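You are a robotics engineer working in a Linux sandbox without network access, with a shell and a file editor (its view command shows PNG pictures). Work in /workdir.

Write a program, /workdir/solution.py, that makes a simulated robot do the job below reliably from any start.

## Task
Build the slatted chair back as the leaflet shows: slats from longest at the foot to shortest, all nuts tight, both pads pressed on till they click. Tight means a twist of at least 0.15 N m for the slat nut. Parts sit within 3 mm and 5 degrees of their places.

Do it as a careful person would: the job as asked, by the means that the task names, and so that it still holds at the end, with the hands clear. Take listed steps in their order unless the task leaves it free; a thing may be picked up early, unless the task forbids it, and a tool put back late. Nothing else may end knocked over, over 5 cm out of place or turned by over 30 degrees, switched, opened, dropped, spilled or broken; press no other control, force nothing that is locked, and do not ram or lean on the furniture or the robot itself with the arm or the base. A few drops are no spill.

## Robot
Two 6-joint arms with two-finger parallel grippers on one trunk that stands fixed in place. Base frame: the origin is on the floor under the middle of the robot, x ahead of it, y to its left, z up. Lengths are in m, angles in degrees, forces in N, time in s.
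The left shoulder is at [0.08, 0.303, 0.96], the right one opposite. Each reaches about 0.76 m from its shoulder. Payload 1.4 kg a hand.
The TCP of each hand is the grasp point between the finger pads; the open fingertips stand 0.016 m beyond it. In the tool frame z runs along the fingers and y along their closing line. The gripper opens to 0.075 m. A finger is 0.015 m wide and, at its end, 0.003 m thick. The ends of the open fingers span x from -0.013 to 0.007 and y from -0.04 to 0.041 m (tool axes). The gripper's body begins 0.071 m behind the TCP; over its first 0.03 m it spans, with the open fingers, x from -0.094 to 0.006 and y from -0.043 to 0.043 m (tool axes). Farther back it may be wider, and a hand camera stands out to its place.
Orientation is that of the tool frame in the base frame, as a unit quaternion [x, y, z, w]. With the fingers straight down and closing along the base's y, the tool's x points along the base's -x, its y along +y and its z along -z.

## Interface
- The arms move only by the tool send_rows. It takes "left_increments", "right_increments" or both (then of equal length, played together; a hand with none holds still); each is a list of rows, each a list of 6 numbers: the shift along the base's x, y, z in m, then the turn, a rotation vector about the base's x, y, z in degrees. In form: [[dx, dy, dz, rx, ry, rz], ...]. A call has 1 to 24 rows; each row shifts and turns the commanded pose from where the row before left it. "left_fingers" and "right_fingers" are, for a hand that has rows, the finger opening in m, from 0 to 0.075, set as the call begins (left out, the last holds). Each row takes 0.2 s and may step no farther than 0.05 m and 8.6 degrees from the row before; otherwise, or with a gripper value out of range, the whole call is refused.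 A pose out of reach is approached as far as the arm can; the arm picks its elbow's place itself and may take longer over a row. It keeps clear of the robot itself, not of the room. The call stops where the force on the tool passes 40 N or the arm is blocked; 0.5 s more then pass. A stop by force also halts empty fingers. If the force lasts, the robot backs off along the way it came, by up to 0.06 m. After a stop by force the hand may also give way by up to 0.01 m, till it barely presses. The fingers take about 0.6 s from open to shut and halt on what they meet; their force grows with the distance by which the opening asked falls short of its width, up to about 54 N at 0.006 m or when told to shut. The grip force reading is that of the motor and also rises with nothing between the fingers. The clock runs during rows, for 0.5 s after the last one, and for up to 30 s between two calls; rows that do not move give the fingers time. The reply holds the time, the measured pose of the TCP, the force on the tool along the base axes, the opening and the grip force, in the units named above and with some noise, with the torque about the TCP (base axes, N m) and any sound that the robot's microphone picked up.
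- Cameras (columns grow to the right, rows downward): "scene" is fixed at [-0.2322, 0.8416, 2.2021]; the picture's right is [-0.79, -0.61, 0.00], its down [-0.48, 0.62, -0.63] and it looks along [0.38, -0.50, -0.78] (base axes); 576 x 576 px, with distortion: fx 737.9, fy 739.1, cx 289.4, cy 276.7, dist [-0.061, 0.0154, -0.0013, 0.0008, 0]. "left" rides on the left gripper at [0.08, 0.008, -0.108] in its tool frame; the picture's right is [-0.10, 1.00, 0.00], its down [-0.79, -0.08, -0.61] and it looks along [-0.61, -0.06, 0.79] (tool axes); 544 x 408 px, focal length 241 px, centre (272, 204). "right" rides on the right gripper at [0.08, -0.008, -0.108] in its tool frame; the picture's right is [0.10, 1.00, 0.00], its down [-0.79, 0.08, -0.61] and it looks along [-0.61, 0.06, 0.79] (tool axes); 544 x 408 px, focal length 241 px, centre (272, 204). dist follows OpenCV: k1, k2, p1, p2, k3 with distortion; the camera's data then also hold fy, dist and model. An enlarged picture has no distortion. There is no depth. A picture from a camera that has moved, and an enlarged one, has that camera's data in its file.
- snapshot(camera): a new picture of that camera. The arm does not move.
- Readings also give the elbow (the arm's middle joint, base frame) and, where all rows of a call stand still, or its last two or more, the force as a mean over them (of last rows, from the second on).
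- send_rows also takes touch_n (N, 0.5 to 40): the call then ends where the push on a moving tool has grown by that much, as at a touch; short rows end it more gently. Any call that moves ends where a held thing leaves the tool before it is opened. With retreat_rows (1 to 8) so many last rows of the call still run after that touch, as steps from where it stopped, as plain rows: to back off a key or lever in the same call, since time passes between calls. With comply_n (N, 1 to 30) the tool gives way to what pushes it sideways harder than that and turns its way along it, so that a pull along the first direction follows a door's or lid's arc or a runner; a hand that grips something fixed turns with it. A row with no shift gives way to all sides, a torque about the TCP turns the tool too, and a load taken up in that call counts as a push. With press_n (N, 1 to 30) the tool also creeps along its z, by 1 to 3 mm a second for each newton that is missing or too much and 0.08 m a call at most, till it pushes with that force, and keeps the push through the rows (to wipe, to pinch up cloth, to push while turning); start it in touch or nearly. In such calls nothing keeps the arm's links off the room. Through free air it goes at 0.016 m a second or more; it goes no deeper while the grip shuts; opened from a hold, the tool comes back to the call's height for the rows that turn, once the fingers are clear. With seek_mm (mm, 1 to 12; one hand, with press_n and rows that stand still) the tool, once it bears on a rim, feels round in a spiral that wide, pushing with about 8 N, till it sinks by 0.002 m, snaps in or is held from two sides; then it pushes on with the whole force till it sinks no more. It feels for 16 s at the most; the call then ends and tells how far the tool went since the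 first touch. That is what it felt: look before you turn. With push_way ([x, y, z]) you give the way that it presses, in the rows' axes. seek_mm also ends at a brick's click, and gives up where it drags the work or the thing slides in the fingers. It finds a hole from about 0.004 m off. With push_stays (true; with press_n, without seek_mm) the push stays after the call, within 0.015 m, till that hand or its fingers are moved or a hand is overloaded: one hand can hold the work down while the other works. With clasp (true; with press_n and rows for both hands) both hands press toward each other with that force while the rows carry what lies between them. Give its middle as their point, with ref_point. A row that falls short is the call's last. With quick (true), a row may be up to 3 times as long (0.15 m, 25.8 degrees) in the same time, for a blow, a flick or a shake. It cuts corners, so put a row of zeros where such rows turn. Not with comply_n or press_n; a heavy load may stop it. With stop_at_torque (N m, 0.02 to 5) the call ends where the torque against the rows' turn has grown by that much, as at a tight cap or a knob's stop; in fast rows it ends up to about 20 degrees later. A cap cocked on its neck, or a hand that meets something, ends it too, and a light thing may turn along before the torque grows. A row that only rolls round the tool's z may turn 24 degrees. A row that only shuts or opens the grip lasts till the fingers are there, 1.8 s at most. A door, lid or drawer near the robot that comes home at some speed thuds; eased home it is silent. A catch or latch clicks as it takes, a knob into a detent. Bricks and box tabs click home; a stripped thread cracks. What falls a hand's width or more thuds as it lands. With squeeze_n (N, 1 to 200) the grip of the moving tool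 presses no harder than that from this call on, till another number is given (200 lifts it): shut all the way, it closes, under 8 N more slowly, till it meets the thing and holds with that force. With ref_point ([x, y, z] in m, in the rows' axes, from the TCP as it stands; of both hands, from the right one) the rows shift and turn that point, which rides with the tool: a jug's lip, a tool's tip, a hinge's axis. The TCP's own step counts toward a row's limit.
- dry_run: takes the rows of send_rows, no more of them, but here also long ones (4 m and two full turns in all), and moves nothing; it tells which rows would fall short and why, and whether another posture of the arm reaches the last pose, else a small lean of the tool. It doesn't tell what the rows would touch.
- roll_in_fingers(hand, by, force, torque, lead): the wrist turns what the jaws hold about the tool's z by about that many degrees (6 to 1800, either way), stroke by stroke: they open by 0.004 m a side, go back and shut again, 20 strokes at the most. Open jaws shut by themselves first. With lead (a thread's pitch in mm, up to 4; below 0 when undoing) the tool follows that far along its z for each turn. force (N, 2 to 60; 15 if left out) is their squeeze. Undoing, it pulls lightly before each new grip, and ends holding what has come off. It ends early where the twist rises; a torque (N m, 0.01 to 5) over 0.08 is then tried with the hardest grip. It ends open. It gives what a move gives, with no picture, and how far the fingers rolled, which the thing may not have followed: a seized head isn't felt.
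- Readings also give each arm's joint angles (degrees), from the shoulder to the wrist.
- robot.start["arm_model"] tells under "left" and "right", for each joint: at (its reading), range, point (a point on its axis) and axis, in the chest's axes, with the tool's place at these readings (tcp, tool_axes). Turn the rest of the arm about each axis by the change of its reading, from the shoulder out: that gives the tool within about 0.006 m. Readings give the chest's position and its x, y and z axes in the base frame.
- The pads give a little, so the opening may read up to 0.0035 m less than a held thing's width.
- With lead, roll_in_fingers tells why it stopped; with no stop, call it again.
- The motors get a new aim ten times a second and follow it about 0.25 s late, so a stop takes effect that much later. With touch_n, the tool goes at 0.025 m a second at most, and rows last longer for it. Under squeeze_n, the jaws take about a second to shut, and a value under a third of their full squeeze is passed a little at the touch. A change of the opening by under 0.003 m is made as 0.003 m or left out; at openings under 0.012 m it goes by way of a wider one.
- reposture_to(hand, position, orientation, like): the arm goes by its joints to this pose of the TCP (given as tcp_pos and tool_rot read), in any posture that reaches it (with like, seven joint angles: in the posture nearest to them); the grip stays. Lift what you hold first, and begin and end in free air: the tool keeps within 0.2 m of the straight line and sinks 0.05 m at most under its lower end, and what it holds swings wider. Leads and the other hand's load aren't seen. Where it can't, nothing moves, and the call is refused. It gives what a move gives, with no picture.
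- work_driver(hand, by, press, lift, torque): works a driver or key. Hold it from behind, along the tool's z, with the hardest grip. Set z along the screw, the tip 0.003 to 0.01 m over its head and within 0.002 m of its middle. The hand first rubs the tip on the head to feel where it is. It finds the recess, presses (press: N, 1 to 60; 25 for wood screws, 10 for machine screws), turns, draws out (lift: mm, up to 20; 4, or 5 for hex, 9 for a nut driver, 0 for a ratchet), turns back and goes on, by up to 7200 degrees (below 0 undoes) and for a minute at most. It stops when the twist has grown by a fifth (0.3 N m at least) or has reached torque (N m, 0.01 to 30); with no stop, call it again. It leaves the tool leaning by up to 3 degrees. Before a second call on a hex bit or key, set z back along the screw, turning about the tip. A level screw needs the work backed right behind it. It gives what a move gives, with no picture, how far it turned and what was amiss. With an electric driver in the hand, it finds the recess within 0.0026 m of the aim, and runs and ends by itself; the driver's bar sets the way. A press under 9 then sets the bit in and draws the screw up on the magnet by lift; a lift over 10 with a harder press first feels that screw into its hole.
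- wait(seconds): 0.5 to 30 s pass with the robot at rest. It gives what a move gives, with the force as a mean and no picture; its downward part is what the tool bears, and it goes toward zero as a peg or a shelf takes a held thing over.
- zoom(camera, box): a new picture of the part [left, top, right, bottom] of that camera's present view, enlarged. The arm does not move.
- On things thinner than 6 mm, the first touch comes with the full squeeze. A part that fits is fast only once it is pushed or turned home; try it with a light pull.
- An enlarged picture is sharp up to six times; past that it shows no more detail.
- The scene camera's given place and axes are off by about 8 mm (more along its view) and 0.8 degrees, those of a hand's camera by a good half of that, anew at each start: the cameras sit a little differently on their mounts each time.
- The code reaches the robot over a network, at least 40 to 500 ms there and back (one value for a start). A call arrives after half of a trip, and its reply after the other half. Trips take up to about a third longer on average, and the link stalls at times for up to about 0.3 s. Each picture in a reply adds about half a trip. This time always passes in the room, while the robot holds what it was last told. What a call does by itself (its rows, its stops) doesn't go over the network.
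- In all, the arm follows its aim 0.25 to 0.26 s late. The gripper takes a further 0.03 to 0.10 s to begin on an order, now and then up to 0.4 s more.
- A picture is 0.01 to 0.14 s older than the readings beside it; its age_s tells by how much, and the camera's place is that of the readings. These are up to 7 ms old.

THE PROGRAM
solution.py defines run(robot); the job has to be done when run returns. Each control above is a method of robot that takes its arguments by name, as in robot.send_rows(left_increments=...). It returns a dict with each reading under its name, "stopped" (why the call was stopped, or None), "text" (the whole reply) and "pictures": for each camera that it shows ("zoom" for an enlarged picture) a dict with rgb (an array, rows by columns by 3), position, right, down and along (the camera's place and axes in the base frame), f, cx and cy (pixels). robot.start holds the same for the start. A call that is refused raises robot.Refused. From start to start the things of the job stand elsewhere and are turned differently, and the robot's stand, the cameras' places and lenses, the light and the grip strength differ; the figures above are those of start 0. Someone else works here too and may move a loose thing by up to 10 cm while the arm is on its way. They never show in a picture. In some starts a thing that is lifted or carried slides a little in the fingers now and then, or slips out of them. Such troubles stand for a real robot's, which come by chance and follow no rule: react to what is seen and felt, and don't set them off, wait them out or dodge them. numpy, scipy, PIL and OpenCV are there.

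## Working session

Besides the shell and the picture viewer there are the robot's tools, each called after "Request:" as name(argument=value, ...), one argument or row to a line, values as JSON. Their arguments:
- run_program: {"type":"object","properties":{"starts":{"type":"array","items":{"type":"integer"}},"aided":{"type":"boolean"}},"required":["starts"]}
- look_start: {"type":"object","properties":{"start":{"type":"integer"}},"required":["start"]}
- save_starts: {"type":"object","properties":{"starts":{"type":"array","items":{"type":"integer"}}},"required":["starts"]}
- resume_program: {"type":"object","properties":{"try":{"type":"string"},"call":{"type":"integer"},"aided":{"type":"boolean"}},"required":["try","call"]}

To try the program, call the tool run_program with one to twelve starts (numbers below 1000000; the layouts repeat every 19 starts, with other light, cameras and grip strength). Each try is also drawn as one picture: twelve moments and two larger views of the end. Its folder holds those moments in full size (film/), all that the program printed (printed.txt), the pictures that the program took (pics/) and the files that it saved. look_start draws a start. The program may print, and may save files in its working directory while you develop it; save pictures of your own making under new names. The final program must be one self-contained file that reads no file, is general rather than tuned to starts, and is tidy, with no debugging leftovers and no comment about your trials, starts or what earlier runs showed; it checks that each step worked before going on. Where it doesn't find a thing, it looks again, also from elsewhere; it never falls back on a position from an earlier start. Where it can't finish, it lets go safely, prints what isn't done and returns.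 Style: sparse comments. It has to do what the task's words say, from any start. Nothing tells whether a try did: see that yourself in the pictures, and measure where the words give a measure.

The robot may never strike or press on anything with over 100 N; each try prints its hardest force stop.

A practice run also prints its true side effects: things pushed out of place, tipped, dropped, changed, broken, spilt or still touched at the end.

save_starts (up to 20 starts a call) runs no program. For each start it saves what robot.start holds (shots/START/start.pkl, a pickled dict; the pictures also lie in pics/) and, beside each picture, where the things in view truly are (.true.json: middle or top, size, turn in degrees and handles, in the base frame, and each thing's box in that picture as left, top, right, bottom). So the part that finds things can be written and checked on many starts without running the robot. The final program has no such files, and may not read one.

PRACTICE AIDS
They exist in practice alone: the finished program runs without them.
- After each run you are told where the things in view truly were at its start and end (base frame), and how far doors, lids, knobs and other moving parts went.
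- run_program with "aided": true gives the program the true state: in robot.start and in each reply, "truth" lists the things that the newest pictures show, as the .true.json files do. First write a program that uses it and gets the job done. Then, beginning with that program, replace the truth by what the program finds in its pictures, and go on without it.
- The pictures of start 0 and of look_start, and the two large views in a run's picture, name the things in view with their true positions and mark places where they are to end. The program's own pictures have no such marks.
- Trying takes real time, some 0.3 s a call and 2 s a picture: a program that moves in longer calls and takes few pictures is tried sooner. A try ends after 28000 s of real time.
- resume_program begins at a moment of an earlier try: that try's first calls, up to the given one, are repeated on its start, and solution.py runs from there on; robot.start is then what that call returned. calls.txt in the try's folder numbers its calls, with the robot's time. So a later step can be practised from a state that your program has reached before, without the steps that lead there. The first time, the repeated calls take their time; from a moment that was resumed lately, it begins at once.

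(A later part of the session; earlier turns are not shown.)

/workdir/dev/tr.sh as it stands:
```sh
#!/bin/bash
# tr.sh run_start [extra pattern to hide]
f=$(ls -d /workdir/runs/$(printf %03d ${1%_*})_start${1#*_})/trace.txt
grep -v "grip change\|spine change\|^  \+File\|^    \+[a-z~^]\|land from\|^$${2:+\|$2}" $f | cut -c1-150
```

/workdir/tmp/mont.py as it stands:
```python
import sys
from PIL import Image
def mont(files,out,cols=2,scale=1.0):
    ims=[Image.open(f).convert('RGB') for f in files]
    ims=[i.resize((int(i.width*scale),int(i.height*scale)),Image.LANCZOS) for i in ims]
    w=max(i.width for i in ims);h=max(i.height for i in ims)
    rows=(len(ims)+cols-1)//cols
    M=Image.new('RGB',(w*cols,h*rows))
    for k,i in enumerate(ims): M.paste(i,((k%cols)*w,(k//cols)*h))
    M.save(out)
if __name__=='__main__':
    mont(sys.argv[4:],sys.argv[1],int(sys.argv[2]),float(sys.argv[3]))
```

```bash
cd /workdir && sed -n 1,290p src/g_job.py
```

```text
STIFF, TIGHT = .13, .3


def cheapest(options):
    return min(options, key=lambda option: option[0], default=(np.inf, None, None))


def righted(grip):
    """The attitude of the tool in which a part with this grip stands most nearly upright."""
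    normal = grip[:3, 2]
    tilt = np.arctan2(-normal[0], -normal[2]) / DEG
    return down(0, np.clip(tilt, -15, 26), np.clip(np.arcsin(normal[1]) / DEG, -18, 18))


class Job(Bench):
    def __init__(self, robot):
        super().__init__(robot)
        self.steps, self.done = leaflet(), set()
        self.waiting, self.shunned, self.balked, self.failures = {}, [], [], 0
        self.random = np.random.default_rng(0)

    def seat(self, step):
        return self.spine @ self.fitted.get(step.base, np.eye(4)) @ step.seat

    def holding(self, arm, T, width, margin, but=None):
        """The effort of the tool pose T, unless the hand would touch the assembly there."""
        effort = arm.effort(T, margin)
        if effort < np.inf:
            points = move(shift(z=1.5) @ T, hand_points(width))
            if any(shape.touches(move(inv(U), points), .3) for shape, U in self.things(but)):
                return np.inf
        return effort

    def placing(self, arm, kind, grip, place, margin=2):
        """The easiest way to put a held part at place: its effort and the part's pose."""
        options = []
        for yaw in range(0, 360, kind.period):
            T = place @ turn(z=yaw) @ inv(grip)
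            effort = self.holding(arm, T, kind.width(grip) + 8, margin)
            if effort < np.inf:
                effort += arm.effort(shift(z=25) @ T, margin)
            options.append((effort, place @ turn(z=yaw)))
        return cheapest(options)

    def seating(self, arm, step, grip, margin=2):
        return self.placing(arm, step.kind, grip, self.seat(step), margin)

    def best_pick(self, kind, T, then, view=None, limit=np.inf):
        """The cheapest way to take a part at T, counting then(arm, grip) for what follows: cost, arm, tool pose, grip."""
        best = limit, None, None, None
        grips = [(cost + self.misgiving(tool), tool, grip) for cost, tool, grip in kind.grips(T, self.table)]
        for (cost, tool, grip), arm in itertools.product(sorted(grips, key=lambda entry: entry[0]), self.arms):
            opening = kind.width(grip) + 16
            if cost < best[0]:
                cost += self.holding(arm, tool, opening, 1)
            if cost < best[0] and view:
                cost += 8 * self.crowding(view, kind, T, tool, opening)
            if cost < best[0]:
                best = cheapest([best, (cost + then(arm, grip), arm, tool, grip)])
        return best

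    def misgiving(self, tool):
        """After failures, a cost that steers the hand to other grips."""
        alike = sum((T[:3, 1] @ tool[:3, 1]) ** 2 for T in self.balked if norm((T - tool)[:2, 3]) < .025)
        return 9 * alike + self.failures * self.random.random()

    def crowding(self, view, kind, T, tool, opening):
        """How much of the room that the fingertips need is not seen to be free."""
        P = move(tool, np.array([(x, side * (opening / 2 + y), 16) for side in (-1, 1) for x in (-8, 0, 8) for y in (-3, 1, 5)]) * MM)
        (table, seen), (board, _) = view.probe('table', P), view.probe('board', P)
        taken = 1 - np.maximum(table, board * (P[:, 2] > self.table + 10 * MM))
        seen &= ~view.hidden(P, [(kind.shape, T)])
        return np.where(seen, taken, .1).mean()

    def onward(self, step):
        """The places where the part can wait, each with the cost of taking it from there to its seat."""
        found = []
        for rest in () if self.waiting else step.rests:
            T, corners = self.spine @ rest, ring(*step.kind.size, min(step.kind.size) / 4, 5) * MM
            if not any(shape.touches(move(inv(U) @ T, corners), 1) for shape, U in self.things()):
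                cost, arm, *_ = self.best_pick(step.kind, T, lambda arm, grip: 2 * self.seating(arm, step, grip)[0], limit=9)
                found += [(cost, rest)] if arm else []
        return found

    def relaying(self, arm, step, grip, onward, margin=2):
        return cheapest((cost + effort, inv(self.spine) @ T) for cost, rest in onward
                        for effort, T in [self.placing(arm, step.kind, grip, self.spine @ rest, margin)])

    def plan(self, step, T, view):
        """The best hand and grip for a part at T, with a change of grip on the way if that is needed."""
        kind = step.kind
        best = self.best_pick(kind, T, lambda arm, grip: 2 * self.seating(arm, step, grip)[0], view)
        if best[0] > 9:
            onward = self.onward(step)
            best = cheapest([best, self.best_pick(kind, T, lambda arm, grip: 5 + self.relaying(arm, step, grip, onward)[0], view)])
        if best[0] > 18:
            best = cheapest([best, self.best_pick(kind, T, lambda arm, grip: 15 + slope(righted(grip) @ grip) / 4, view)])
        return best

    def parts_in(self, arm, wide, kind, glimpsed=None):
        """Yields the loose parts of this kind in a wide picture just taken; those half in sight go to glimpsed."""
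        kinds = [SPINE] + [step.kind for step in self.fitted]
        layers = [(shape, T, other.colour == kind.colour) for other, (shape, T) in zip(kinds, self.things())]
        taken = [T for _, T, alike in layers[1:] if alike] + self.shunned
        guesses = [centred(wide, kind, T) if kind in SLATS else T for T in patches(wide, kind, self.table, 10, wide.paint(layers))]
        higher = [along_sight(wide, T, SLAT_TOP - kind.rest) for T in guesses]
        guesses += [T for T in higher if self.over_assembly(T[:3, 3])]
        if self.last_seen is not None:
            guesses.sort(key=lambda T: norm(T[:2, 3] - self.last_seen))
        for T in guesses:
            found = None
            if any(norm((T - U)[:2, 3]) < .02 for U in taken):
                continue
            if colour_match(wide, kind, T, self.things(), 0) > (.35 if kind is NUT else .5):
                views = [wide, arm.zoom(wide, (T @ shift(z=8))[:3, 3], min(70, kind.size[0] + 10))]
                found = recognise(views, kind, T, 12, self.things(), fresh=True)
            if found and all(norm((found.T - U)[:2, 3]) > .012 for U in taken):
                yield found.T
            elif glimpsed is not None and not wide.shows(outline(T, *kind.size)) and colour_match(wide, kind, T) > .5:
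                glimpsed.append(T)

    def sightings(self, kind):
        """Yields loose parts of this kind with the picture that shows them, looking farther and farther afield."""
        if kind in self.waiting:
            yield self.spine @ self.waiting.pop(kind), None
        side, size = (1, (340, 240)) if kind in SLATS else (-1, (200, 260))
        start = self.origin + [0, .33 * side] if self.last_seen is None else self.last_seen
        spots = [self.origin + [x, y] for x in (-.07, .1) for y in np.arange(-.45, .5, .18)]
        areas = [outline(pose(p=[*spot, self.table]), *size) for spot in [start] + sorted(spots, key=lambda spot: norm(spot - start))]
        followed = []
        while areas:
            area, glimpsed = areas.pop(0), []
            arm = self.arms[int(area[:, 1].mean() < 0)]
            wide = self.look_over(arm, area, (.17, .22, .27), fingers=0)
            for T in self.parts_in(arm, wide, kind, glimpsed) if wide else ():
                yield T, wide
            for T in glimpsed[1::-1]:
                if all(norm((T - U)[:2, 3]) > .05 for U in followed):
                    followed.append(T)
                    areas.insert(0, outline(T, *np.add(kind.size, 50)))

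    def pick(self, step):
        kind = step.kind
        for T, view in self.sightings(kind):
            _, arm, tool, grip = self.plan(step, T, view)
            if arm:
                break
        else:
            self.shunned.clear()
            raise Trouble(f'no {kind.name} is to be seen within reach')
        if kind in SLATS and self.balked and (neighbour := self.neighbour(step, T)):
            return self.pick(neighbour)
        for _ in range(4):
            self.travel(arm, tool, fingers=kind.width(grip) + 16)
            looker, views = arm, arm.look((T @ shift(z=8))[:3, 3], min(55, kind.size[0] + 5))
            if self.over_assembly(T[:3, 3]):
                with contextlib.suppress(Trouble):
                    self.see_spine(arm, views[:1], (4,), [(kind.shape, T)])
            found = recognise(views, kind, T, 8, self.things())
            parts = [found.T] if found else list(self.parts_in(arm, views[0], kind))
            if not parts:
                self.shunned.append(T)
                raise Trouble(f'the {kind.name} is not where it was')
            T = min(parts, key=lambda part: norm((part - T)[:2, 3]))
            _, arm, tool, grip = self.plan(step, T, views[0])
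            if not arm:
                self.shunned.append(T)
                raise Trouble(f'there is no way to take the {kind.name}')
            if found and arm is looker and norm(gap(tool, arm.tool())[3:]) < 30 * DEG:
                break
        else:
            self.travel(arm, tool, fingers=kind.width(grip) + 16)
        self.last_seen = T[:2, 3]
        self.balked.append(tool)
        miss = self.grasp(arm, kind, tool, kind.width(grip))
        self.balked.pop()
        arm.held, self.last_seen = kind, None
        arm.grip = arm.first_grip = pose(p=miss * [1, 0, 1]) @ grip
        return arm

    def neighbour(self, step, T):
        """The step of a later slat that lies against the slat at T, if there is one."""
        arm = self.arms[int(T[1, 3] < 0)]
        wide = self.look_over(arm, outline(T, 300, 140), (.17, .22, .27), fingers=0)
        for other in self.steps[self.steps.index(step) + 1:] if wide else ():
            if other.kind in SLATS and other.kind not in self.waiting:
                for U in self.parts_in(arm, wide, other.kind):
                    if np.abs(move(inv(U), (T @ shift(z=3))[:3, 3])[:2] / [.15, .05]).max() < 1:
                        return other
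        return None

    def grasp(self, arm, kind, tool, width):
        """Shut the fingers with the tool at this pose; returns by how much it missed it, in its own axes."""
        above = shift(z=22) @ tool
        self.go(arm, above if arm.joints(above) is not None else self.raised(arm, tool), fingers=width + 16)
        self.go(arm, tool, speed=8, free=False)
        arm.settle(tool, 1.5)
        miss = (inv(arm.tool()) @ tool)[:3, 3]
        if miss[2] > (3.5 if kind in SLATS else 5.5) * MM:
            raise Trouble(f'the fingers do not get down beside the {kind.name}')
        arm.rest(2, fingers=0, squeeze_n=kind.squeeze)
        if not -5 < arm.width - width < 3:
            arm.rest(2, fingers=width + 16)
            raise Trouble(f'the fingers did not close on the {kind.name}')
        return miss

    def release(self, arm):
        arm.held = None
        arm.rest(2, fingers=arm.width + 10)
        self.rise(arm, still=5)

    def pull_spine(self):
        """Draw the spine towards the robot, so that both hands reach its posts."""
        far = self.spine[0, 3] / MM - 322
        if far < 15:
            return
        view = self.look_over(self.right, outline(shift(-far / 2 - 30) @ self.spine, 380, far + 60))
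        rim = move(self.spine, np.c_[np.r_[-170, -140, POSTS, 160], np.r_[-50, -50, [-28] * 5], np.zeros(7)] * MM)
        for far in np.arange(far, 0, -10):
            table, seen = view.probe('table', move(shift(-far - 12), rim))
            if seen.sum() > 3 and table[seen].mean() > .7:
                break
        options = []
        for x in POSTS[:3] + 40:
            T = self.spine @ shift(x)
            options.append(self.best_pick(SPINE, T, lambda arm, grip: abs(x) / 30 + arm.effort(shift(-far - 8) @ T @ inv(grip), 1)))
        _, arm, tool, _ = cheapest(options)
        if not arm:
            raise Trouble('the spine is out of reach')
        hold = inv(self.spine) @ tool
        self.travel(arm, self.spine @ hold, fingers=75)
        self.see_spine(arm, [arm.snapshot()])
        self.grasp(arm, SPINE, self.spine @ hold, SPINE.size[1])
        hold = inv(self.spine) @ arm.tool()
        self.go(arm, shift(-far - 8, 0, 2) @ self.spine @ hold, speed=10, free=False)
        self.spine = arm.tool() @ inv(hold)
        self.go(arm, arm.tool(), free=False)
        self.release(arm)
        self.see_spine(arm, [arm.snapshot()], (10, 30))

    def sight(self, arm, step):
        """Look at the held part and at what it is to go onto."""
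        views = arm.look((arm.tool() @ arm.grip @ shift(z=3))[:3, 3], 45 if step.kind is PAD else 32)
        self.see_grip(arm, views)
        self.see_spine(arm, views)
        if step.base:
            others = self.things(step.base) + [(arm.held.shape, arm.tool() @ arm.grip)]
            found = fit(views, step.base.kind.shape, self.spine @ self.fitted[step.base], spread(self.spine, 1.5, np.array([1, 1, 2])), others)
            if found.score > .5:
                self.fitted[step.base] = inv(self.spine) @ found.T

    def lower(self, arm, T):
        """Set the held part down with the tool at T and let go; returns where it stands."""
        self.go(arm, shift(z=12) @ T)
        self.go(arm, shift(z=-1.5) @ T, speed=5, free=False)
        place = arm.tool() @ arm.grip
        self.release(arm)
        return place

    def relay(self, arm, step, rest):
        """Put the part down on the assembly, from where a hand can take it better."""
        self.travel(arm, self.spine @ rest @ inv(arm.grip))
        self.sight(arm, step)
        self.waiting[step.kind] = inv(self.spine) @ self.lower(arm, self.spine @ rest @ inv(arm.grip))

    def put_down(self, arm):
        """Set the held part on a free spot of the table or of a board, as nearly upright as the hand can."""
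        R, (length, width) = righted(arm.grip), arm.held.size
        drop = min(arm.held.shape.lowest(R @ arm.grip), move(R, hand_points(arm.width))[:, 2].min())
        room = np.mgrid[-length / 2 - 25:length / 2 + 26:5, -width / 2 - 30:width / 2 + 31:5, 0:1].reshape(3, -1).T * MM
        spots = sorted(itertools.product(np.arange(.28, .5, .02), np.arange(0, .62, .02) * arm.side, range(-90, 91, 30)),
                       key=lambda spot: abs(norm(spot[:2] - arm.chain.point[0, :2]) - .33) + abs(spot[2]) / 3000)
        for middle in (.32, .5, .14):
            view = self.look_over(arm, outline(pose(p=[.35, middle * arm.side, self.table]), 200, 260), (.17, .22))
            for (ground, height), (x, y, yaw) in itertools.product((('table', 0), ('bare board', 9)), spots) if view else ():
                place = pose(p=[x, y, self.table]) @ shift(z=height) @ turn(z=yaw)
                T = pose(p=-drop * UP) @ place @ R
                if (np.prod(view.probe(ground, move(place, room)), 0).min() > .4 and not self.over_assembly(move(place, room))
                        and self.holding(arm, T, arm.width + 30, 3) + arm.effort(shift(z=25) @ T, 3) < 2):
                    self.travel(arm, T)
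                    self.last_seen = self.lower(arm, T)[:2, 3]
                    return
        raise Trouble(f'there is nowhere to put the {arm.held.name} down')

    def fetch(self, step):
        """Returns the hand that holds the part in such a way that it can seat it."""
        for _ in range(5):
            arm = next((arm for arm in self.arms if arm.held), None) or self.pick(step)
            self.rise(arm, still=4)
            self.see_grip(arm, arm.look((arm.tool() @ arm.grip)[:3, 3], 45 if step.kind is PAD else 32))
```

```bash
cd /workdir && sed -n 291,540p src/g_job.py
```

```text
            if arm.held is step.kind and self.seating(arm, step, arm.grip, .5 + min(self.failures, 2))[0] < np.inf:
                return arm
            owner = step if arm.held is step.kind else next(other for other in self.steps if other.kind is arm.held)
            cost, rest, *_ = self.relaying(arm, owner, arm.grip, self.onward(owner), 0)
            if cost < np.inf:
                self.relay(arm, owner, rest)
            else:
                self.put_down(arm)
        raise Trouble(f'no hand can bring the {step.kind.name} to its seat')

    def insert(self, arm, step):
        """Bring the held part over its post and lower it until it has gone on."""
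        spin = inv(self.seat(step)) @ self.seating(arm, step, arm.grip, .5)[1]

        def place(above):
            return shift(z=step.travel + above) @ self.seat(step) @ spin

        def tool(above):
            return place(above) @ inv(arm.grip)

        def height():
            return (arm.tool() @ arm.grip - place(0))[2, 3] / MM
        self.travel(arm, tool(0))
        self.sight(arm, step)
        self.go(arm, tool(20))
        hover, deeper = 4, 0
        for tries in range(10):
            self.go(arm, tool(hover + 8))
            self.go(arm, tool(hover), speed=4, still=4, free=False)
            self.sight(arm, step)
            if -3.3 < height() < deeper + 1.5 and hover < 8:
                hover += 2.5
                continue
            if height() > -3.3:
                ray = (arm.tool() @ arm.grip - arm.camera())[:3, 3]
                aside = shift(*self.random.uniform(-.6, .6, 2) * (tries > 3))
                arm.land(aside @ place(-.8), inv(arm.tool()) @ pose(p=-ray / ray[2] * deeper * MM) @ arm.tool() @ arm.grip)
            self.go(arm, tool(-9), speed=3, free=False)
            deeper += .7 * (height() + (1.7 if step.kind is BUFFER else .4) - deeper)
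            self.sight(arm, step)
            if not -3.3 < height() < 7:
                break
        if height() > -3.3:
            raise Trouble(f'the {step.kind.name} does not go on')
        if not step.proud:
            self.go(arm, tool(-step.travel - 3), speed=4, free=False)

    def sits(self, step, proud):
        """Look, if need be from several sides, whether the part sits at its seat or up to proud mm above it."""
        for look in range(3):
            arm = self.look_from(self.seat(step), look)
            views = arm.look((self.seat(step) @ shift(z=6))[:3, 3], 45 if step.kind is PAD else 32)
            self.see_spine(arm, views, loose=[(step.kind.shape, self.seat(step) @ shift(z=proud))], but=step)
            found = recognise(views, step.kind, self.seat(step) @ shift(z=proud), 3 + 3 * look, self.things(step))
            for place in [self.seat(step) @ shift(z=z) for z in range(proud, -1, -2)] if found else []:
                off, ray = (found.T - place)[:3, 3], unit((place - views[0].T)[:3, 3])
                if (abs(off @ ray) < 10 * MM and norm(np.cross(off, ray)) < (2.3 + proud / 6) * MM
                        and slope(inv(place) @ found.T) < 4.5 + 1.5 * proud):
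                    self.fitted[step] = inv(self.spine) @ pose(p=-(off @ ray) * ray) @ found.T
                    self.waiting.pop(step.kind, None)
                    return True
            if found:
                self.waiting[step.kind] = inv(self.spine) @ found.T
        return False

    def look_from(self, place, side):
        """Bring an open hand to where it sees the place aslant, from one of three sides; returns its arm."""
        options = []
        for arm, yaw, tilt in itertools.product(self.arms, range(-90, 91, 15), (0, 10, 20)):
            T = pose(p=[*place[:2, 3], self.table + .1]) @ down(yaw, tilt) @ shift(50 - 2.5 * tilt)
            far = 15 * norm((arm.tool() - T)[:2, 3])
            options.append((arm.effort(T, 2) + abs(yaw - (0, 60, -60)[side]) / 15 + tilt / 10 + far, arm, T))
        _, arm, T = cheapest(options)
        self.travel(arm, T, fingers=75)
        return arm

    def at_nut(self, step, yaw, lift=0):
        return pose(p=self.seat(step)[:3, 3]) @ shift(z=6 + lift) @ down(yaw) @ shift(z=-16)

    def stroke(self, step):
        """The hand that turns the nut farthest in one go, and the yaws that it passes."""
        options = []
        for arm in self.arms:
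            def reached(yaw):
                return all(arm.joints(self.at_nut(step, yaw, lift), margin=3) is not None for lift in (0, 12))
            x, y = self.seat(step)[:2, 3] - arm.chain.point[0, :2]
            for fine, yaws in itertools.groupby(np.arctan2(y, x) / DEG + np.arange(120, -121, -8), reached):
                yaws = np.array(list(yaws))
                if fine and len(yaws) > 8:
                    options.append((15 * norm((arm.tool() - self.seat(step))[:2, 3]) - len(yaws), arm, yaws[:-1]))
        if not options:
            raise Trouble('no hand can turn the nut')
        return cheapest(options)[1:]

    def twist(self, arm, step, sweep, care):
        """Turn the gripped nut in strides, short ones for the first care degrees and wherever it gets stiff.

        Returns how far it went, up to sweep degrees, and the care that is left.
        """
        axis, start, angle, q = pose(p=self.seat(step)[:3, 3]), arm.tool(), 0, arm.q
        while angle < sweep:
            stride = min(4 if care > 0 else 12 if angle < 30 else 20, sweep - angle)
            angle, care = angle + stride, care - stride
            if (q := arm.joints(axis @ shift(z=-1 - angle / 250) @ turn(z=-angle) @ inv(axis) @ start, q)) is None:
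                break
            way = np.clip((q - arm.q) / (.2 * DEG), -1, 1)
            way[1] = 1  # the shoulder always bears down, so that a nut not yet on its thread is not lifted
            if not arm.send([q + arm.bias + arm.lag * way], quick=True) or arm.width < 21:
                raise Trouble('the fingers came off the nut')
            care = 50 if arm.torque > STIFF else care
            if arm.torque > TIGHT:
                break
        return angle, care

    def tighten(self, step):
        """Screw the nut down stroke by stroke, until it stalls and then does so again in a fresh grip."""
        (arm, yaws), care, stalled = self.stroke(step), 50 * bool(self.failures), False
        self.travel(arm, self.at_nut(step, yaws[0]), fingers=38)
        for _ in range(36):
            self.see_spine(arm, [arm.snapshot()])
            if (arm.tool() - self.at_nut(step, 0))[2, 3] > 25 * MM:
                self.go(arm, self.at_nut(step, yaws[0], 14))
            self.go(arm, self.at_nut(step, yaws[0]), speed=6, free=False)
            arm.settle(self.at_nut(step, yaws[0]), 1)
            arm.rest(1, fingers=0, squeeze_n=32)
            if not 21 < arm.width < 28:
                raise Trouble('the fingers did not close on the nut')
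            angle, care = self.twist(arm, step, yaws[0] - yaws[-1], care)
            if stalled and arm.torque > TIGHT and angle < 60:
                self.release(arm)
                if self.sits(step, 0):
                    return
                raise Trouble('the nut sticks above its seat')
            stalled = arm.torque > TIGHT
            back = [self.at_nut(step, yaws[0] - short, 11) for short in (min(25, angle / 2), 0)]
            self.go(arm, shift(z=11) @ arm.tool(), *back, fingers=38, wait=2, speed=110, still=4, quick=True, free=False)
        raise Trouble('the nut does not get tight')

    def pointing(self, arm, spot):
        """The tool pose that sets the shut fingertips on a spot of the assembly."""
        options = []
        for yaw, tilt in itertools.product(range(-40, 41, 10), (0, 5, 10)):
            T = pose(p=(self.spine @ spot)[:3, 3]) @ down(yaw, tilt) @ shift(z=-16)
            options.append((abs(yaw) / 45 + (tilt / 10) ** 2 + arm.effort(T, 2) + arm.effort(shift(z=-45) @ T, 0), T))
        cost, T = cheapest(options)
        if cost == np.inf:
            raise Trouble(f'the {arm.name} hand does not reach')
        return T

    def touch(self, arm, spot):
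        self.see_spine(arm, [arm.snapshot()])
        self.go(arm, shift(z=13) @ self.pointing(arm, spot))
        self.go(arm, shift(z=-3) @ self.pointing(arm, spot), speed=5, free=False)

    def click(self, step):
        """Press the pad home with the left hand while the right one keeps the spine from tipping."""
        pad = self.fitted[step] @ shift(z=29)
        bar = shift(POSTS[2] + 40, -12 * np.sign(pad[1, 3]), BAR_TOP)
        self.travel(self.right, self.pointing(self.right, bar), fingers=0)
        self.touch(self.right, bar)
        self.right.press(18)
        self.go(self.left, shift(z=28) @ self.pointing(self.left, pad), fingers=0, still=5)
        self.touch(self.left, pad)
        self.left.press(34, until_click=True)
        self.go(self.left, shift(z=22) @ self.pointing(self.left, pad), still=0)
        self.rise(self.right)
        if not self.link.clicks:
            raise Trouble('the pad does not click')

    def mount(self, step):
        if step not in self.fitted:
            if step.under and not any(arm.held is step.kind for arm in self.arms):
                self.mount(step.under)
            arm = self.fetch(step)
            self.link.clicks = 0
            self.insert(arm, step)
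            self.fitted[step] = inv(self.spine) @ self.seat(step)
            self.release(arm)
        if not self.sits(step, step.proud):
            del self.fitted[step]
            self.done.discard(step)
            self.last_seen = self.seat(step)[:2, 3]
            raise Trouble(f'the {step.kind.name} does not sit on its seat')
        if step.kind is NUT:
            self.tighten(step)
        if step.kind is PAD and not self.link.clicks:
            self.click(step)
        self.done.add(step)

    def recover(self):
        """Get both hands clear and, if the spine was lost from sight, find it again."""
        for arm in self.arms:
            self.rise(arm) if arm.held else self.release(arm)
        if self.lost:
            arm = min(self.arms, key=lambda arm: (bool(arm.held), -arm.side * self.spine[1, 3]))
            for height in (.17, .25):
                with contextlib.suppress(Trouble):
                    view = self.look_over(arm, outline(self.spine, 400, 200), (height,)) or arm.snapshot()
                    return self.see_spine(arm, [view], (10, 30, 110))
            self.spine, self.lost = self.search_spine(arm)[1].T, False

    def attempt(self, action, *arguments):
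        self.balked.clear()
        for self.failures in range(7):
            try:
                if self.failures:
                    self.recover()
                return action(*arguments)
            except Trouble as trouble:
                print(f'Trying again: {trouble}.')
        raise Trouble('it went wrong too often')

    def build(self):
        self.attempt(self.calibrate)
        self.attempt(self.pull_spine)
        for step in self.steps:
            self.attempt(self.mount, step)

    def leave(self):
        """Put down whatever is still held, and draw both hands back."""
        for arm in self.arms:
            with contextlib.suppress(Trouble):
                if arm.held:
                    self.put_down(arm)
            with contextlib.suppress(Trouble):
                if arm.held:
                    arm.go(pose(p=UP * (self.table - arm.tool()[2, 3])) @ arm.tool(), speed=5, free=False, touch_n=8)
                self.release(arm)
                self.park(arm)


def run(robot):
    job = Job(robot)
    try:
        job.build()
    except Trouble as trouble:
        print(f'Giving up: {trouble}.')
    finally:
        job.leave()
        missing = [step.name for step in job.steps if step not in job.done]
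        print(f'Not done: {", ".join(missing)}.' if missing else 'The chair back is built.')
```

```bash
cd /workdir && dev/tr.sh 38_7 | cut -c1-220 | head -48; cat dev/rp.py | head -60; cat dev/mont.py
```

```text
   0 2507.4 ===== pad 1
   2 2511.5 look right [ 335.37 -224.79] from [ 226.07 -271.02 1018.16] yaw -1.0 slope 13.6
   3 2511.5 recognise pad 0.86 n 138 [ 468.83 -175.93  753.87] yaw 89.1 slope 0.5 moved [ 2.83 -5.93  0.8  -0.39 -0.41 74.11]
   3 2511.5 plan [ 468.83 -175.93  753.87] yaw 89.1 slope 0.5 cost 6.2 ('right', 'tool yaw 89 tilt 0 lean -1')
   6 2523.7 recognise pad 0.86 n 188 [ 467.34 -176.12  754.98] yaw 88.9 slope 0.1 moved [-1.5  -0.19  1.11 -0.02  0.49 -0.22]
   6 2523.7 plan [ 467.34 -176.12  754.98] yaw 88.9 slope 0.1 cost 5.9 ('right', 'tool yaw 89 tilt 0 lean -0')
   8 2533.7 pushed: miss [ 1.89  0.95  3.87 -0.13 -0.32  0.09] force [0.17 0.09 0.58]
   9 2535.5 landed    [ 1.39  0.58  2.6  -0.24 -0.16  0.09] pulses 0 [-1.79 -0.75  0.88]
  12 2540.4 grasp right miss [ 0.43  0.02 -0.78 -0.45  0.21  0.09] width 50.6
  15 2542.9 relay right [ 31.5 -43.   35.6] yaw 180.0 slope 2.2
  18 2548.4 sight: part at [-127.14 -112.36   36.54    2.18    1.94]
  20 2554.4 pushed: miss [-0.01  1.35  3.41  0.21 -0.1  -0.08] force [ 0.14 -0.14  0.77]
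  22 2558.2 plan [285.65  75.51 782.51] yaw 85.4 slope 2.4 cost 0.4 ('left', 'tool yaw -95 tilt 0 lean -2')
  28 2573.4 recognise pad 0.82 n 178 [288.03  73.48 780.79] yaw 85.6 slope 0.7 moved [ 2.38 -2.03 -1.72  0.26 -1.71  0.18]
  28 2573.4 plan [288.03  73.48 780.79] yaw 85.6 slope 0.7 cost 4.4 ('left', 'tool yaw -94 tilt 0 lean -1')
  30 2579.3 pushed: miss [ 0.93 -1.41  2.06  0.05  0.06  0.09] force [-0.09  0.18  0.79]
  31 2580.9 landed    [-0.41 -0.05 -0.55  0.51  0.51  0.09] pulses 0 [-1.08  1.7   0.43]
  32 2582.9 grasp left miss [-0.22 -0.44 -0.57  0.48  0.44  0.09] width 50.8
  33 2582.9    ! ['stopped in row 8 (left hand): the held thing left the tool; the commanded pose is now the measured one']
  33 2585.4 TROUBLE in go : the pad slipped out of the left hand
  33 2585.4 recover
  37 2590.3 ===== pad 1
  39 2595.5 look left [287.72  72.39] from [208.07 125.31 915.45] yaw 1.4 slope 21.2
  40 2595.5 recognise pad 0.82 n 176 [290.33  69.34 781.04] yaw 83.4 slope 0.8 moved [-11.92   5.65   2.37   0.12   0.77   8.42]
  40 2595.5 plan [290.33  69.34 781.04] yaw 83.4 slope 0.8 cost 2.9 ('left', 'tool yaw -97 tilt -8 lean -1')
  43 2602.9 recognise pad 0.84 n 174 [289.01  67.93 780.98] yaw 83.4 slope 0.5 moved [-1.32 -1.41 -0.06 -0.24 -0.36  0.01]
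  43 2602.9 plan [289.01  67.93 780.98] yaw 83.4 slope 0.5 cost 4.4 ('left', 'tool yaw -97 tilt 0 lean -0')
  45 2608.9 pushed: miss [ 0.39 -1.78  2.39 -0.28 -0.36 -0.2 ] force [-0.25 -0.26  0.98]
  46 2610.7 landed    [ 0.55 -1.63  2.36 -0.22 -0.4  -0.19] pulses 0 [-0.77  0.33  0.86]
  49 2615.4 grasp left miss [-0.52 -0.37 -0.44  0.21 -0.03 -0.19] width 50.8
  52 2617.8 insert left
  55 2624.0 sight: part at [-2.3   1.96 35.8   1.47  1.24]
  58 2631.1 pushed: miss [ 0.18  1.13  1.63  0.03 -0.19  0.15] force [-2.05  0.53 -0.01]
  60 2631.1 sight: part at [-0.53  1.53  5.56 -0.84 -2.36]
  63 2637.1 landed    [-0.32  0.31 -1.24  0.29 -0.34 -0.14] pulses 2 [-1.34  0.44  0.37]
  64 2639.3 pushed: miss [-0.29 -0.39  1.97  0.15 -0.29 -0.16] force [-0.01 -0.15  0.81]
  66 2639.3 sight: part at [-0.17  0.12 -6.71 -0.3  -1.31]
  71 2647.2 recognise pad 0.86 n 190 [415.93 185.46 793.36] yaw -4.2 slope 0.5 moved [-0.56  0.3  -0.01 -0.77 -1.14 -0.1 ]
  71 2647.2 sits True [-0.33  0.26  1.71 -0.77 -1.14 -0.1 ]
  77 2664.2 pushed: miss [-2.53  1.77  5.76 -0.1   0.12  0.34] force [-0.87 -0.42  6.  ]
  82 2671.9 pressed right [-2.38 -3.94 19.05] clicks 0 deep 44
  86 2681.7 pushed: miss [-1.06 -1.52  4.04 -0.08 -0.05 -0.2 ] force [-0.38 -0.19  2.63]
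  90 2686.6    ! ['heard: snap']
  90 2688.2 pressed left [ 0.37 -0.73 19.72] clicks 1 deep 44
  92 2691.5 ===== pad 2
  95 2699.8 look right [ 335.37 -224.79] from [ 226.52 -269.54 1015.12] yaw -0.5 slope 13.4
  96 2699.8 recognise pad 0.86 n 190 [ 465.71 -296.79  755.81] yaw 89.2 slope 0.4 moved [-2.29  1.21  2.74 -0.19 -0.32 -0.77]
  96 2699.8 plan [ 465.71 -296.79  755.81] yaw 89.2 slope 0.4 cost 6.3 ('right', 'tool yaw -91 tilt 0 lean 0')
"""rp.py run calls(1-3,7) [scale cols]: replays a run with its own program and draws the last fits on the pictures of those calls"""
import sys,runpy
exec(open('/workdir/dev/lib.py').read())
run_=sys.argv[1]; want=[k for part in sys.argv[2].split(',') for k in range(int(part.split('-')[0]),int(part.split('-')[-1])+1)]; last=max(want); scale=float(sys.argv[3]) if len(sys.argv)>3 else 1; cols=int(sys.argv[4]) if len(sys.argv)>4 else 2
r=Replay(run_,last+1); G={}; src=open(rundir(run_)+'/solution.py').read(); os.chdir('/workdir/tmp'); open('trace.txt','w')
exec(compile(src,'program.py','exec'),G)
views=[]; pic=G['Arm'].picture
def picture(a,*x,**k):
    v=pic(a,*x,**k); v.n=r.n; v.fits={}
    if r.n in want: views.append(v)
    return v
G['Arm'].picture=picture
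f0=G['fit']
def fit_(vs,shape,T,prior,others=(),*a):
    f=f0(vs,shape,T,prior,others,*a)
    for v in vs:
        if f.score>v.fits.get(id(shape),(0,))[0]: v.fits[id(shape)]=(f.score,shape,f.T,others)
    return f
G['fit']=fit_
try: G['run'](r)
except End as e: print(e)
ims=[]
for v in views:
    im=cv2.resize(v.rgb.astype(np.uint8),None,fx=scale,fy=scale,interpolation=cv2.INTER_AREA if scale<1 else cv2.INTER_CUBIC)
    im=(255*(im/255)**.75).astype(np.uint8)
    for k,(s,sh,T,o) in enumerate(v.fits.values()):
        for p in ((v.edges(sh,T,o)[1]+.5)*scale-.5).round().astype(int): im[p[1],p[0]:p[0]+2]=[(255,0,0),(255,255,0),(0,255,0)][k%3]
    cv2.putText(im,f'{v.n} '+' '.join('%.2f'%f[0] for f in v.fits.values()),(4,14),0,.5,(255,0,255),1); ims.append(im)
if ims: save(ims,cols)
"""mont.py scale cols run:call ... -> tmp/a.png (plain pictures of those calls)"""
import sys
exec(open('/workdir/dev/lib.py').read())
scale,cols=float(sys.argv[1]),int(sys.argv[2]); ims=[]; R={}
for a in sys.argv[3:]:
    run_,calls=a.split(':'); r=R.setdefault(run_,Replay(run_))
    for c in calls.split(','):
        i=min(k for k in r.files if k>=int(c)); im=cv2.imread(r.files[i])[...,::-1]
        im=cv2.resize(im,None,fx=scale,fy=scale,interpolation=cv2.INTER_AREA if scale<1 else cv2.INTER_CUBIC); im=(255*(im/255)**.75).astype(np.uint8)
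        cv2.putText(im,f'{run_} {i}',(4,14),0,.5,(255,0,255),1); ims.append(im)
save(ims,cols)
```

```bash
cd /workdir && grep -n "grip change\|spine change" runs/038_start7/trace.txt | cut -c1-170 | sed -n 12,90p
```

```text
52:  66 2639.3 spine change [ 0.01 -0.63  0.02 -0.31 -0.76 -0.07] score 0.77 n 606
54:  71 2647.2 spine change [ 0.38  0.89 -0.68  0.45  0.57 -0.07] score 0.82 n 172
57:  75 2659.5 spine change [-0.19 -0.51 -1.   -0.37  0.5  -0.07] score 0.82 n 99
60:  84 2677.0 spine change [ 0.48  2.33  1.82  0.07 -0.26  0.34] score 0.79 n 148
74: 107 2727.5 grip change [-0.22  0.17  0.73 -0.07  0.34 -0.39] score 0.86
76: 111 2736.7 grip change [-0.   -0.02  0.02  0.25 -0.05 -0.11] score 0.84
77: 111 2736.7 spine change [-3.06 -1.65 -1.57 -0.39 -0.18 -0.53] score 0.85 n 100
81: 121 2761.4 spine change [ 0.11 -0.63  1.47  0.09  0.09  0.14] score 0.72 n 903
86: 127 2771.6 grip change [-0.23 -0.41 -1.45  1.25 -0.16 -0.15] score 0.84
88: 130 2777.2 grip change [-0.03 -0.13 -0.17  0.46 -0.31 -0.26] score 0.84
89: 130 2777.2 spine change [ 2.28  1.92 -0.76  0.49  0.14  0.05] score 0.83 n 154
92: 135 2784.1 grip change [-0.04 -0.03  0.08  0.21  0.02 -0.01] score 0.85
93: 135 2784.1 spine change [-0.6  -0.11  0.74 -0.18  0.25  0.15] score 0.80 n 141
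98: 145 2797.5 grip change [-0.    0.01 -0.    0.04  0.02 -0.1 ] score 0.85
99: 145 2797.5 spine change [ 0.68 -0.37 -1.94  0.44 -0.1   0.06] score 0.82 n 121
102: 149 2803.0 grip change [-0.02 -0.01  0.03 -0.05 -0.04  0.02] score 0.85
103: 149 2803.0 spine change [-0.98 -0.05  1.96 -0.56  0.17 -0.24] score 0.80 n 136
108: 163 2821.2 grip change [ 0.04 -0.01 -0.01 -0.02  0.1  -0.03] score 0.85
109: 163 2821.2 spine change [ 0.98  0.39 -2.25  0.43 -0.2   0.39] score 0.81 n 118
112: 167 2826.7 grip change [ 0.04 -0.01 -0.04  0.09  0.07 -0.06] score 0.85
113: 167 2826.7 spine change [-1.23 -0.96  2.2  -0.39  0.2  -0.32] score 0.80 n 136
118: 180 2843.2 grip change [ 0.04  0.01 -0.03 -0.09  0.07 -0.03] score 0.85
119: 180 2843.2 spine change [ 0.76  0.9  -1.97  0.47 -0.11  0.21] score 0.82 n 116
122: 184 2848.6 grip change [-0.01 -0.02  0.01  0.05  0.01  0.  ] score 0.85
123: 184 2848.6 spine change [-0.42 -0.35  1.4  -0.41 -0.06 -0.32] score 0.79 n 147
128: 198 2866.8 grip change [ 0.04  0.01 -0.03 -0.03  0.1  -0.06] score 0.85
129: 198 2866.8 spine change [ 0.07 -0.28 -0.56  0.07  0.26  0.27] score 0.79 n 141
132: 202 2872.2 grip change [-0.02 -0.    0.02 -0.03 -0.01 -0.02] score 0.86
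133: 202 2872.2 spine change [-0.23  0.04  0.63  0.15 -0.21 -0.16] score 0.79 n 142
138: 216 2890.4 grip change [-0.01  0.    0.02 -0.01  0.02 -0.08] score 0.85
139: 216 2890.4 spine change [ 0.65  0.34 -1.15 -0.11 -0.07  0.14] score 0.82 n 133
142: 220 2895.7 grip change [ 0.02  0.   -0.03  0.01  0.09 -0.01] score 0.85
143: 220 2895.7 spine change [-0.65 -0.01  1.23 -0.08  0.04 -0.22] score 0.79 n 155
148: 234 2913.8 grip change [ 0.06  0.01 -0.06 -0.09  0.11 -0.01] score 0.86
149: 234 2913.8 spine change [ 1.21 -0.18 -1.7   0.33 -0.03  0.48] score 0.83 n 120
152: 238 2919.3 grip change [ 0.   -0.01  0.01  0.07  0.02 -0.03] score 0.85
153: 238 2919.3 spine change [-1.14  0.17  1.63 -0.32  0.   -0.45] score 0.78 n 152
158: 252 2937.5 grip change [ 0.02  0.01 -0.02 -0.1   0.05 -0.  ] score 0.85
159: 252 2937.5 spine change [ 0.76  0.02 -1.67  0.21 -0.07  0.33] score 0.82 n 124
162: 256 2943.0 grip change [-0.01 -0.    0.01  0.01 -0.   -0.03] score 0.85
163: 256 2943.0 spine change [-1.06 -0.15  1.84 -0.26  0.08 -0.41] score 0.81 n 144
168: 270 2961.2 grip change [ 0.02  0.01  0.   -0.03  0.05 -0.06] score 0.85
169: 270 2961.2 spine change [ 1.3   0.34 -1.75  0.32 -0.03  0.6 ] score 0.83 n 121
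172: 274 2966.4 grip change [-0.   -0.01  0.    0.   -0.02 -0.  ] score 0.85
173: 274 2966.4 spine change [-1.65 -0.44  1.94 -0.22  0.1  -0.57] score 0.80 n 152
178: 288 2984.6 grip change [ 0.04 -0.   -0.02  0.01  0.11 -0.01] score 0.85
179: 288 2984.6 spine change [ 1.41  0.44 -1.84  0.19  0.1   0.51] score 0.84 n 120
182: 292 2989.8 grip change [ 0.   -0.   -0.01  0.05  0.02 -0.06] score 0.85
183: 292 2989.8 spine change [-1.01 -0.38  1.94 -0.22 -0.05 -0.47] score 0.80 n 143
188: 306 3008.1 grip change [ 0.02  0.02 -0.01 -0.05  0.05 -0.03] score 0.86
189: 306 3008.1 spine change [ 0.81  0.35 -2.13  0.23 -0.14  0.35] score 0.82 n 118
194: 310 3012.2 grip change [ 0.1   0.03 -0.15 -0.23  0.1  -0.04] score 0.85
196: 313 3015.6 grip change [-0.05 -0.04  0.07  0.12 -0.05 -0.04] score 0.85
197: 313 3015.6 spine change [-0.89  0.03  3.34 -0.51 -0.28 -0.63] score 0.80 n 234
200: 318 3022.7 grip change [-0.88  0.31  2.78 -1.4  -3.2  -0.28] score 0.85
201: 318 3022.7 spine change [ 1.24 -0.83 -2.3   0.43  0.36  0.69] score 0.83 n 119
206: 325 3033.0 grip change [-0.08  0.07  0.09 -0.35 -0.21  0.02] score 0.85
207: 325 3033.0 spine change [ 0.12  0.66 -0.1  -0.18 -0.04 -0.06] score 0.81 n 124
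210: 329 3038.5 grip change [ 0.   -0.01 -0.02 -0.01 -0.01  0.01] score 0.85
211: 329 3038.5 spine change [-1.03 -0.2   0.88  0.05  0.11 -0.08] score 0.77 n 124
216: 335 3046.7 grip change [ 0.01  0.02 -0.02 -0.03  0.05 -0.06] score 0.83
217: 335 3046.7 spine change [ 1.55  0.41 -1.26  0.1  -0.02  0.14] score 0.83 n 110
220: 339 3052.2 grip change [-0.04 -0.01  0.06  0.02 -0.08  0.06] score 0.83
221: 339 3052.2 spine change [-1.85 -0.04  0.66 -0.05  0.09 -0.33] score 0.79 n 134
226: 353 3069.8 grip change [-0.03  0.01  0.02 -0.08 -0.1   0.03] score 0.84
227: 353 3069.8 spine change [ 0.9   0.34 -0.61 -0.05  0.02  0.33] score 0.80 n 117
229: 358 3077.5 spine change [-0.26 -0.01  1.16  0.11 -0.3  -0.38] score 0.76 n 193
232: 362 3090.3 spine change [-0.04 -1.53 -0.79 -0.28 -0.01 -0.12] score 0.83 n 96
235: 372 3109.3 spine change [ 0.12  1.54 -0.02  0.21 -0.17  0.3 ] score 0.80 n 180
```

```bash
cd /workdir && timeout 500 python3 dev/rp.py 38_7 66,288,292,318,335,353 1 3 2>&1 | tail -3
```

```text
Trying again: the pad slipped out of the left hand.
Trying again: the pad does not go on.
log ends
```

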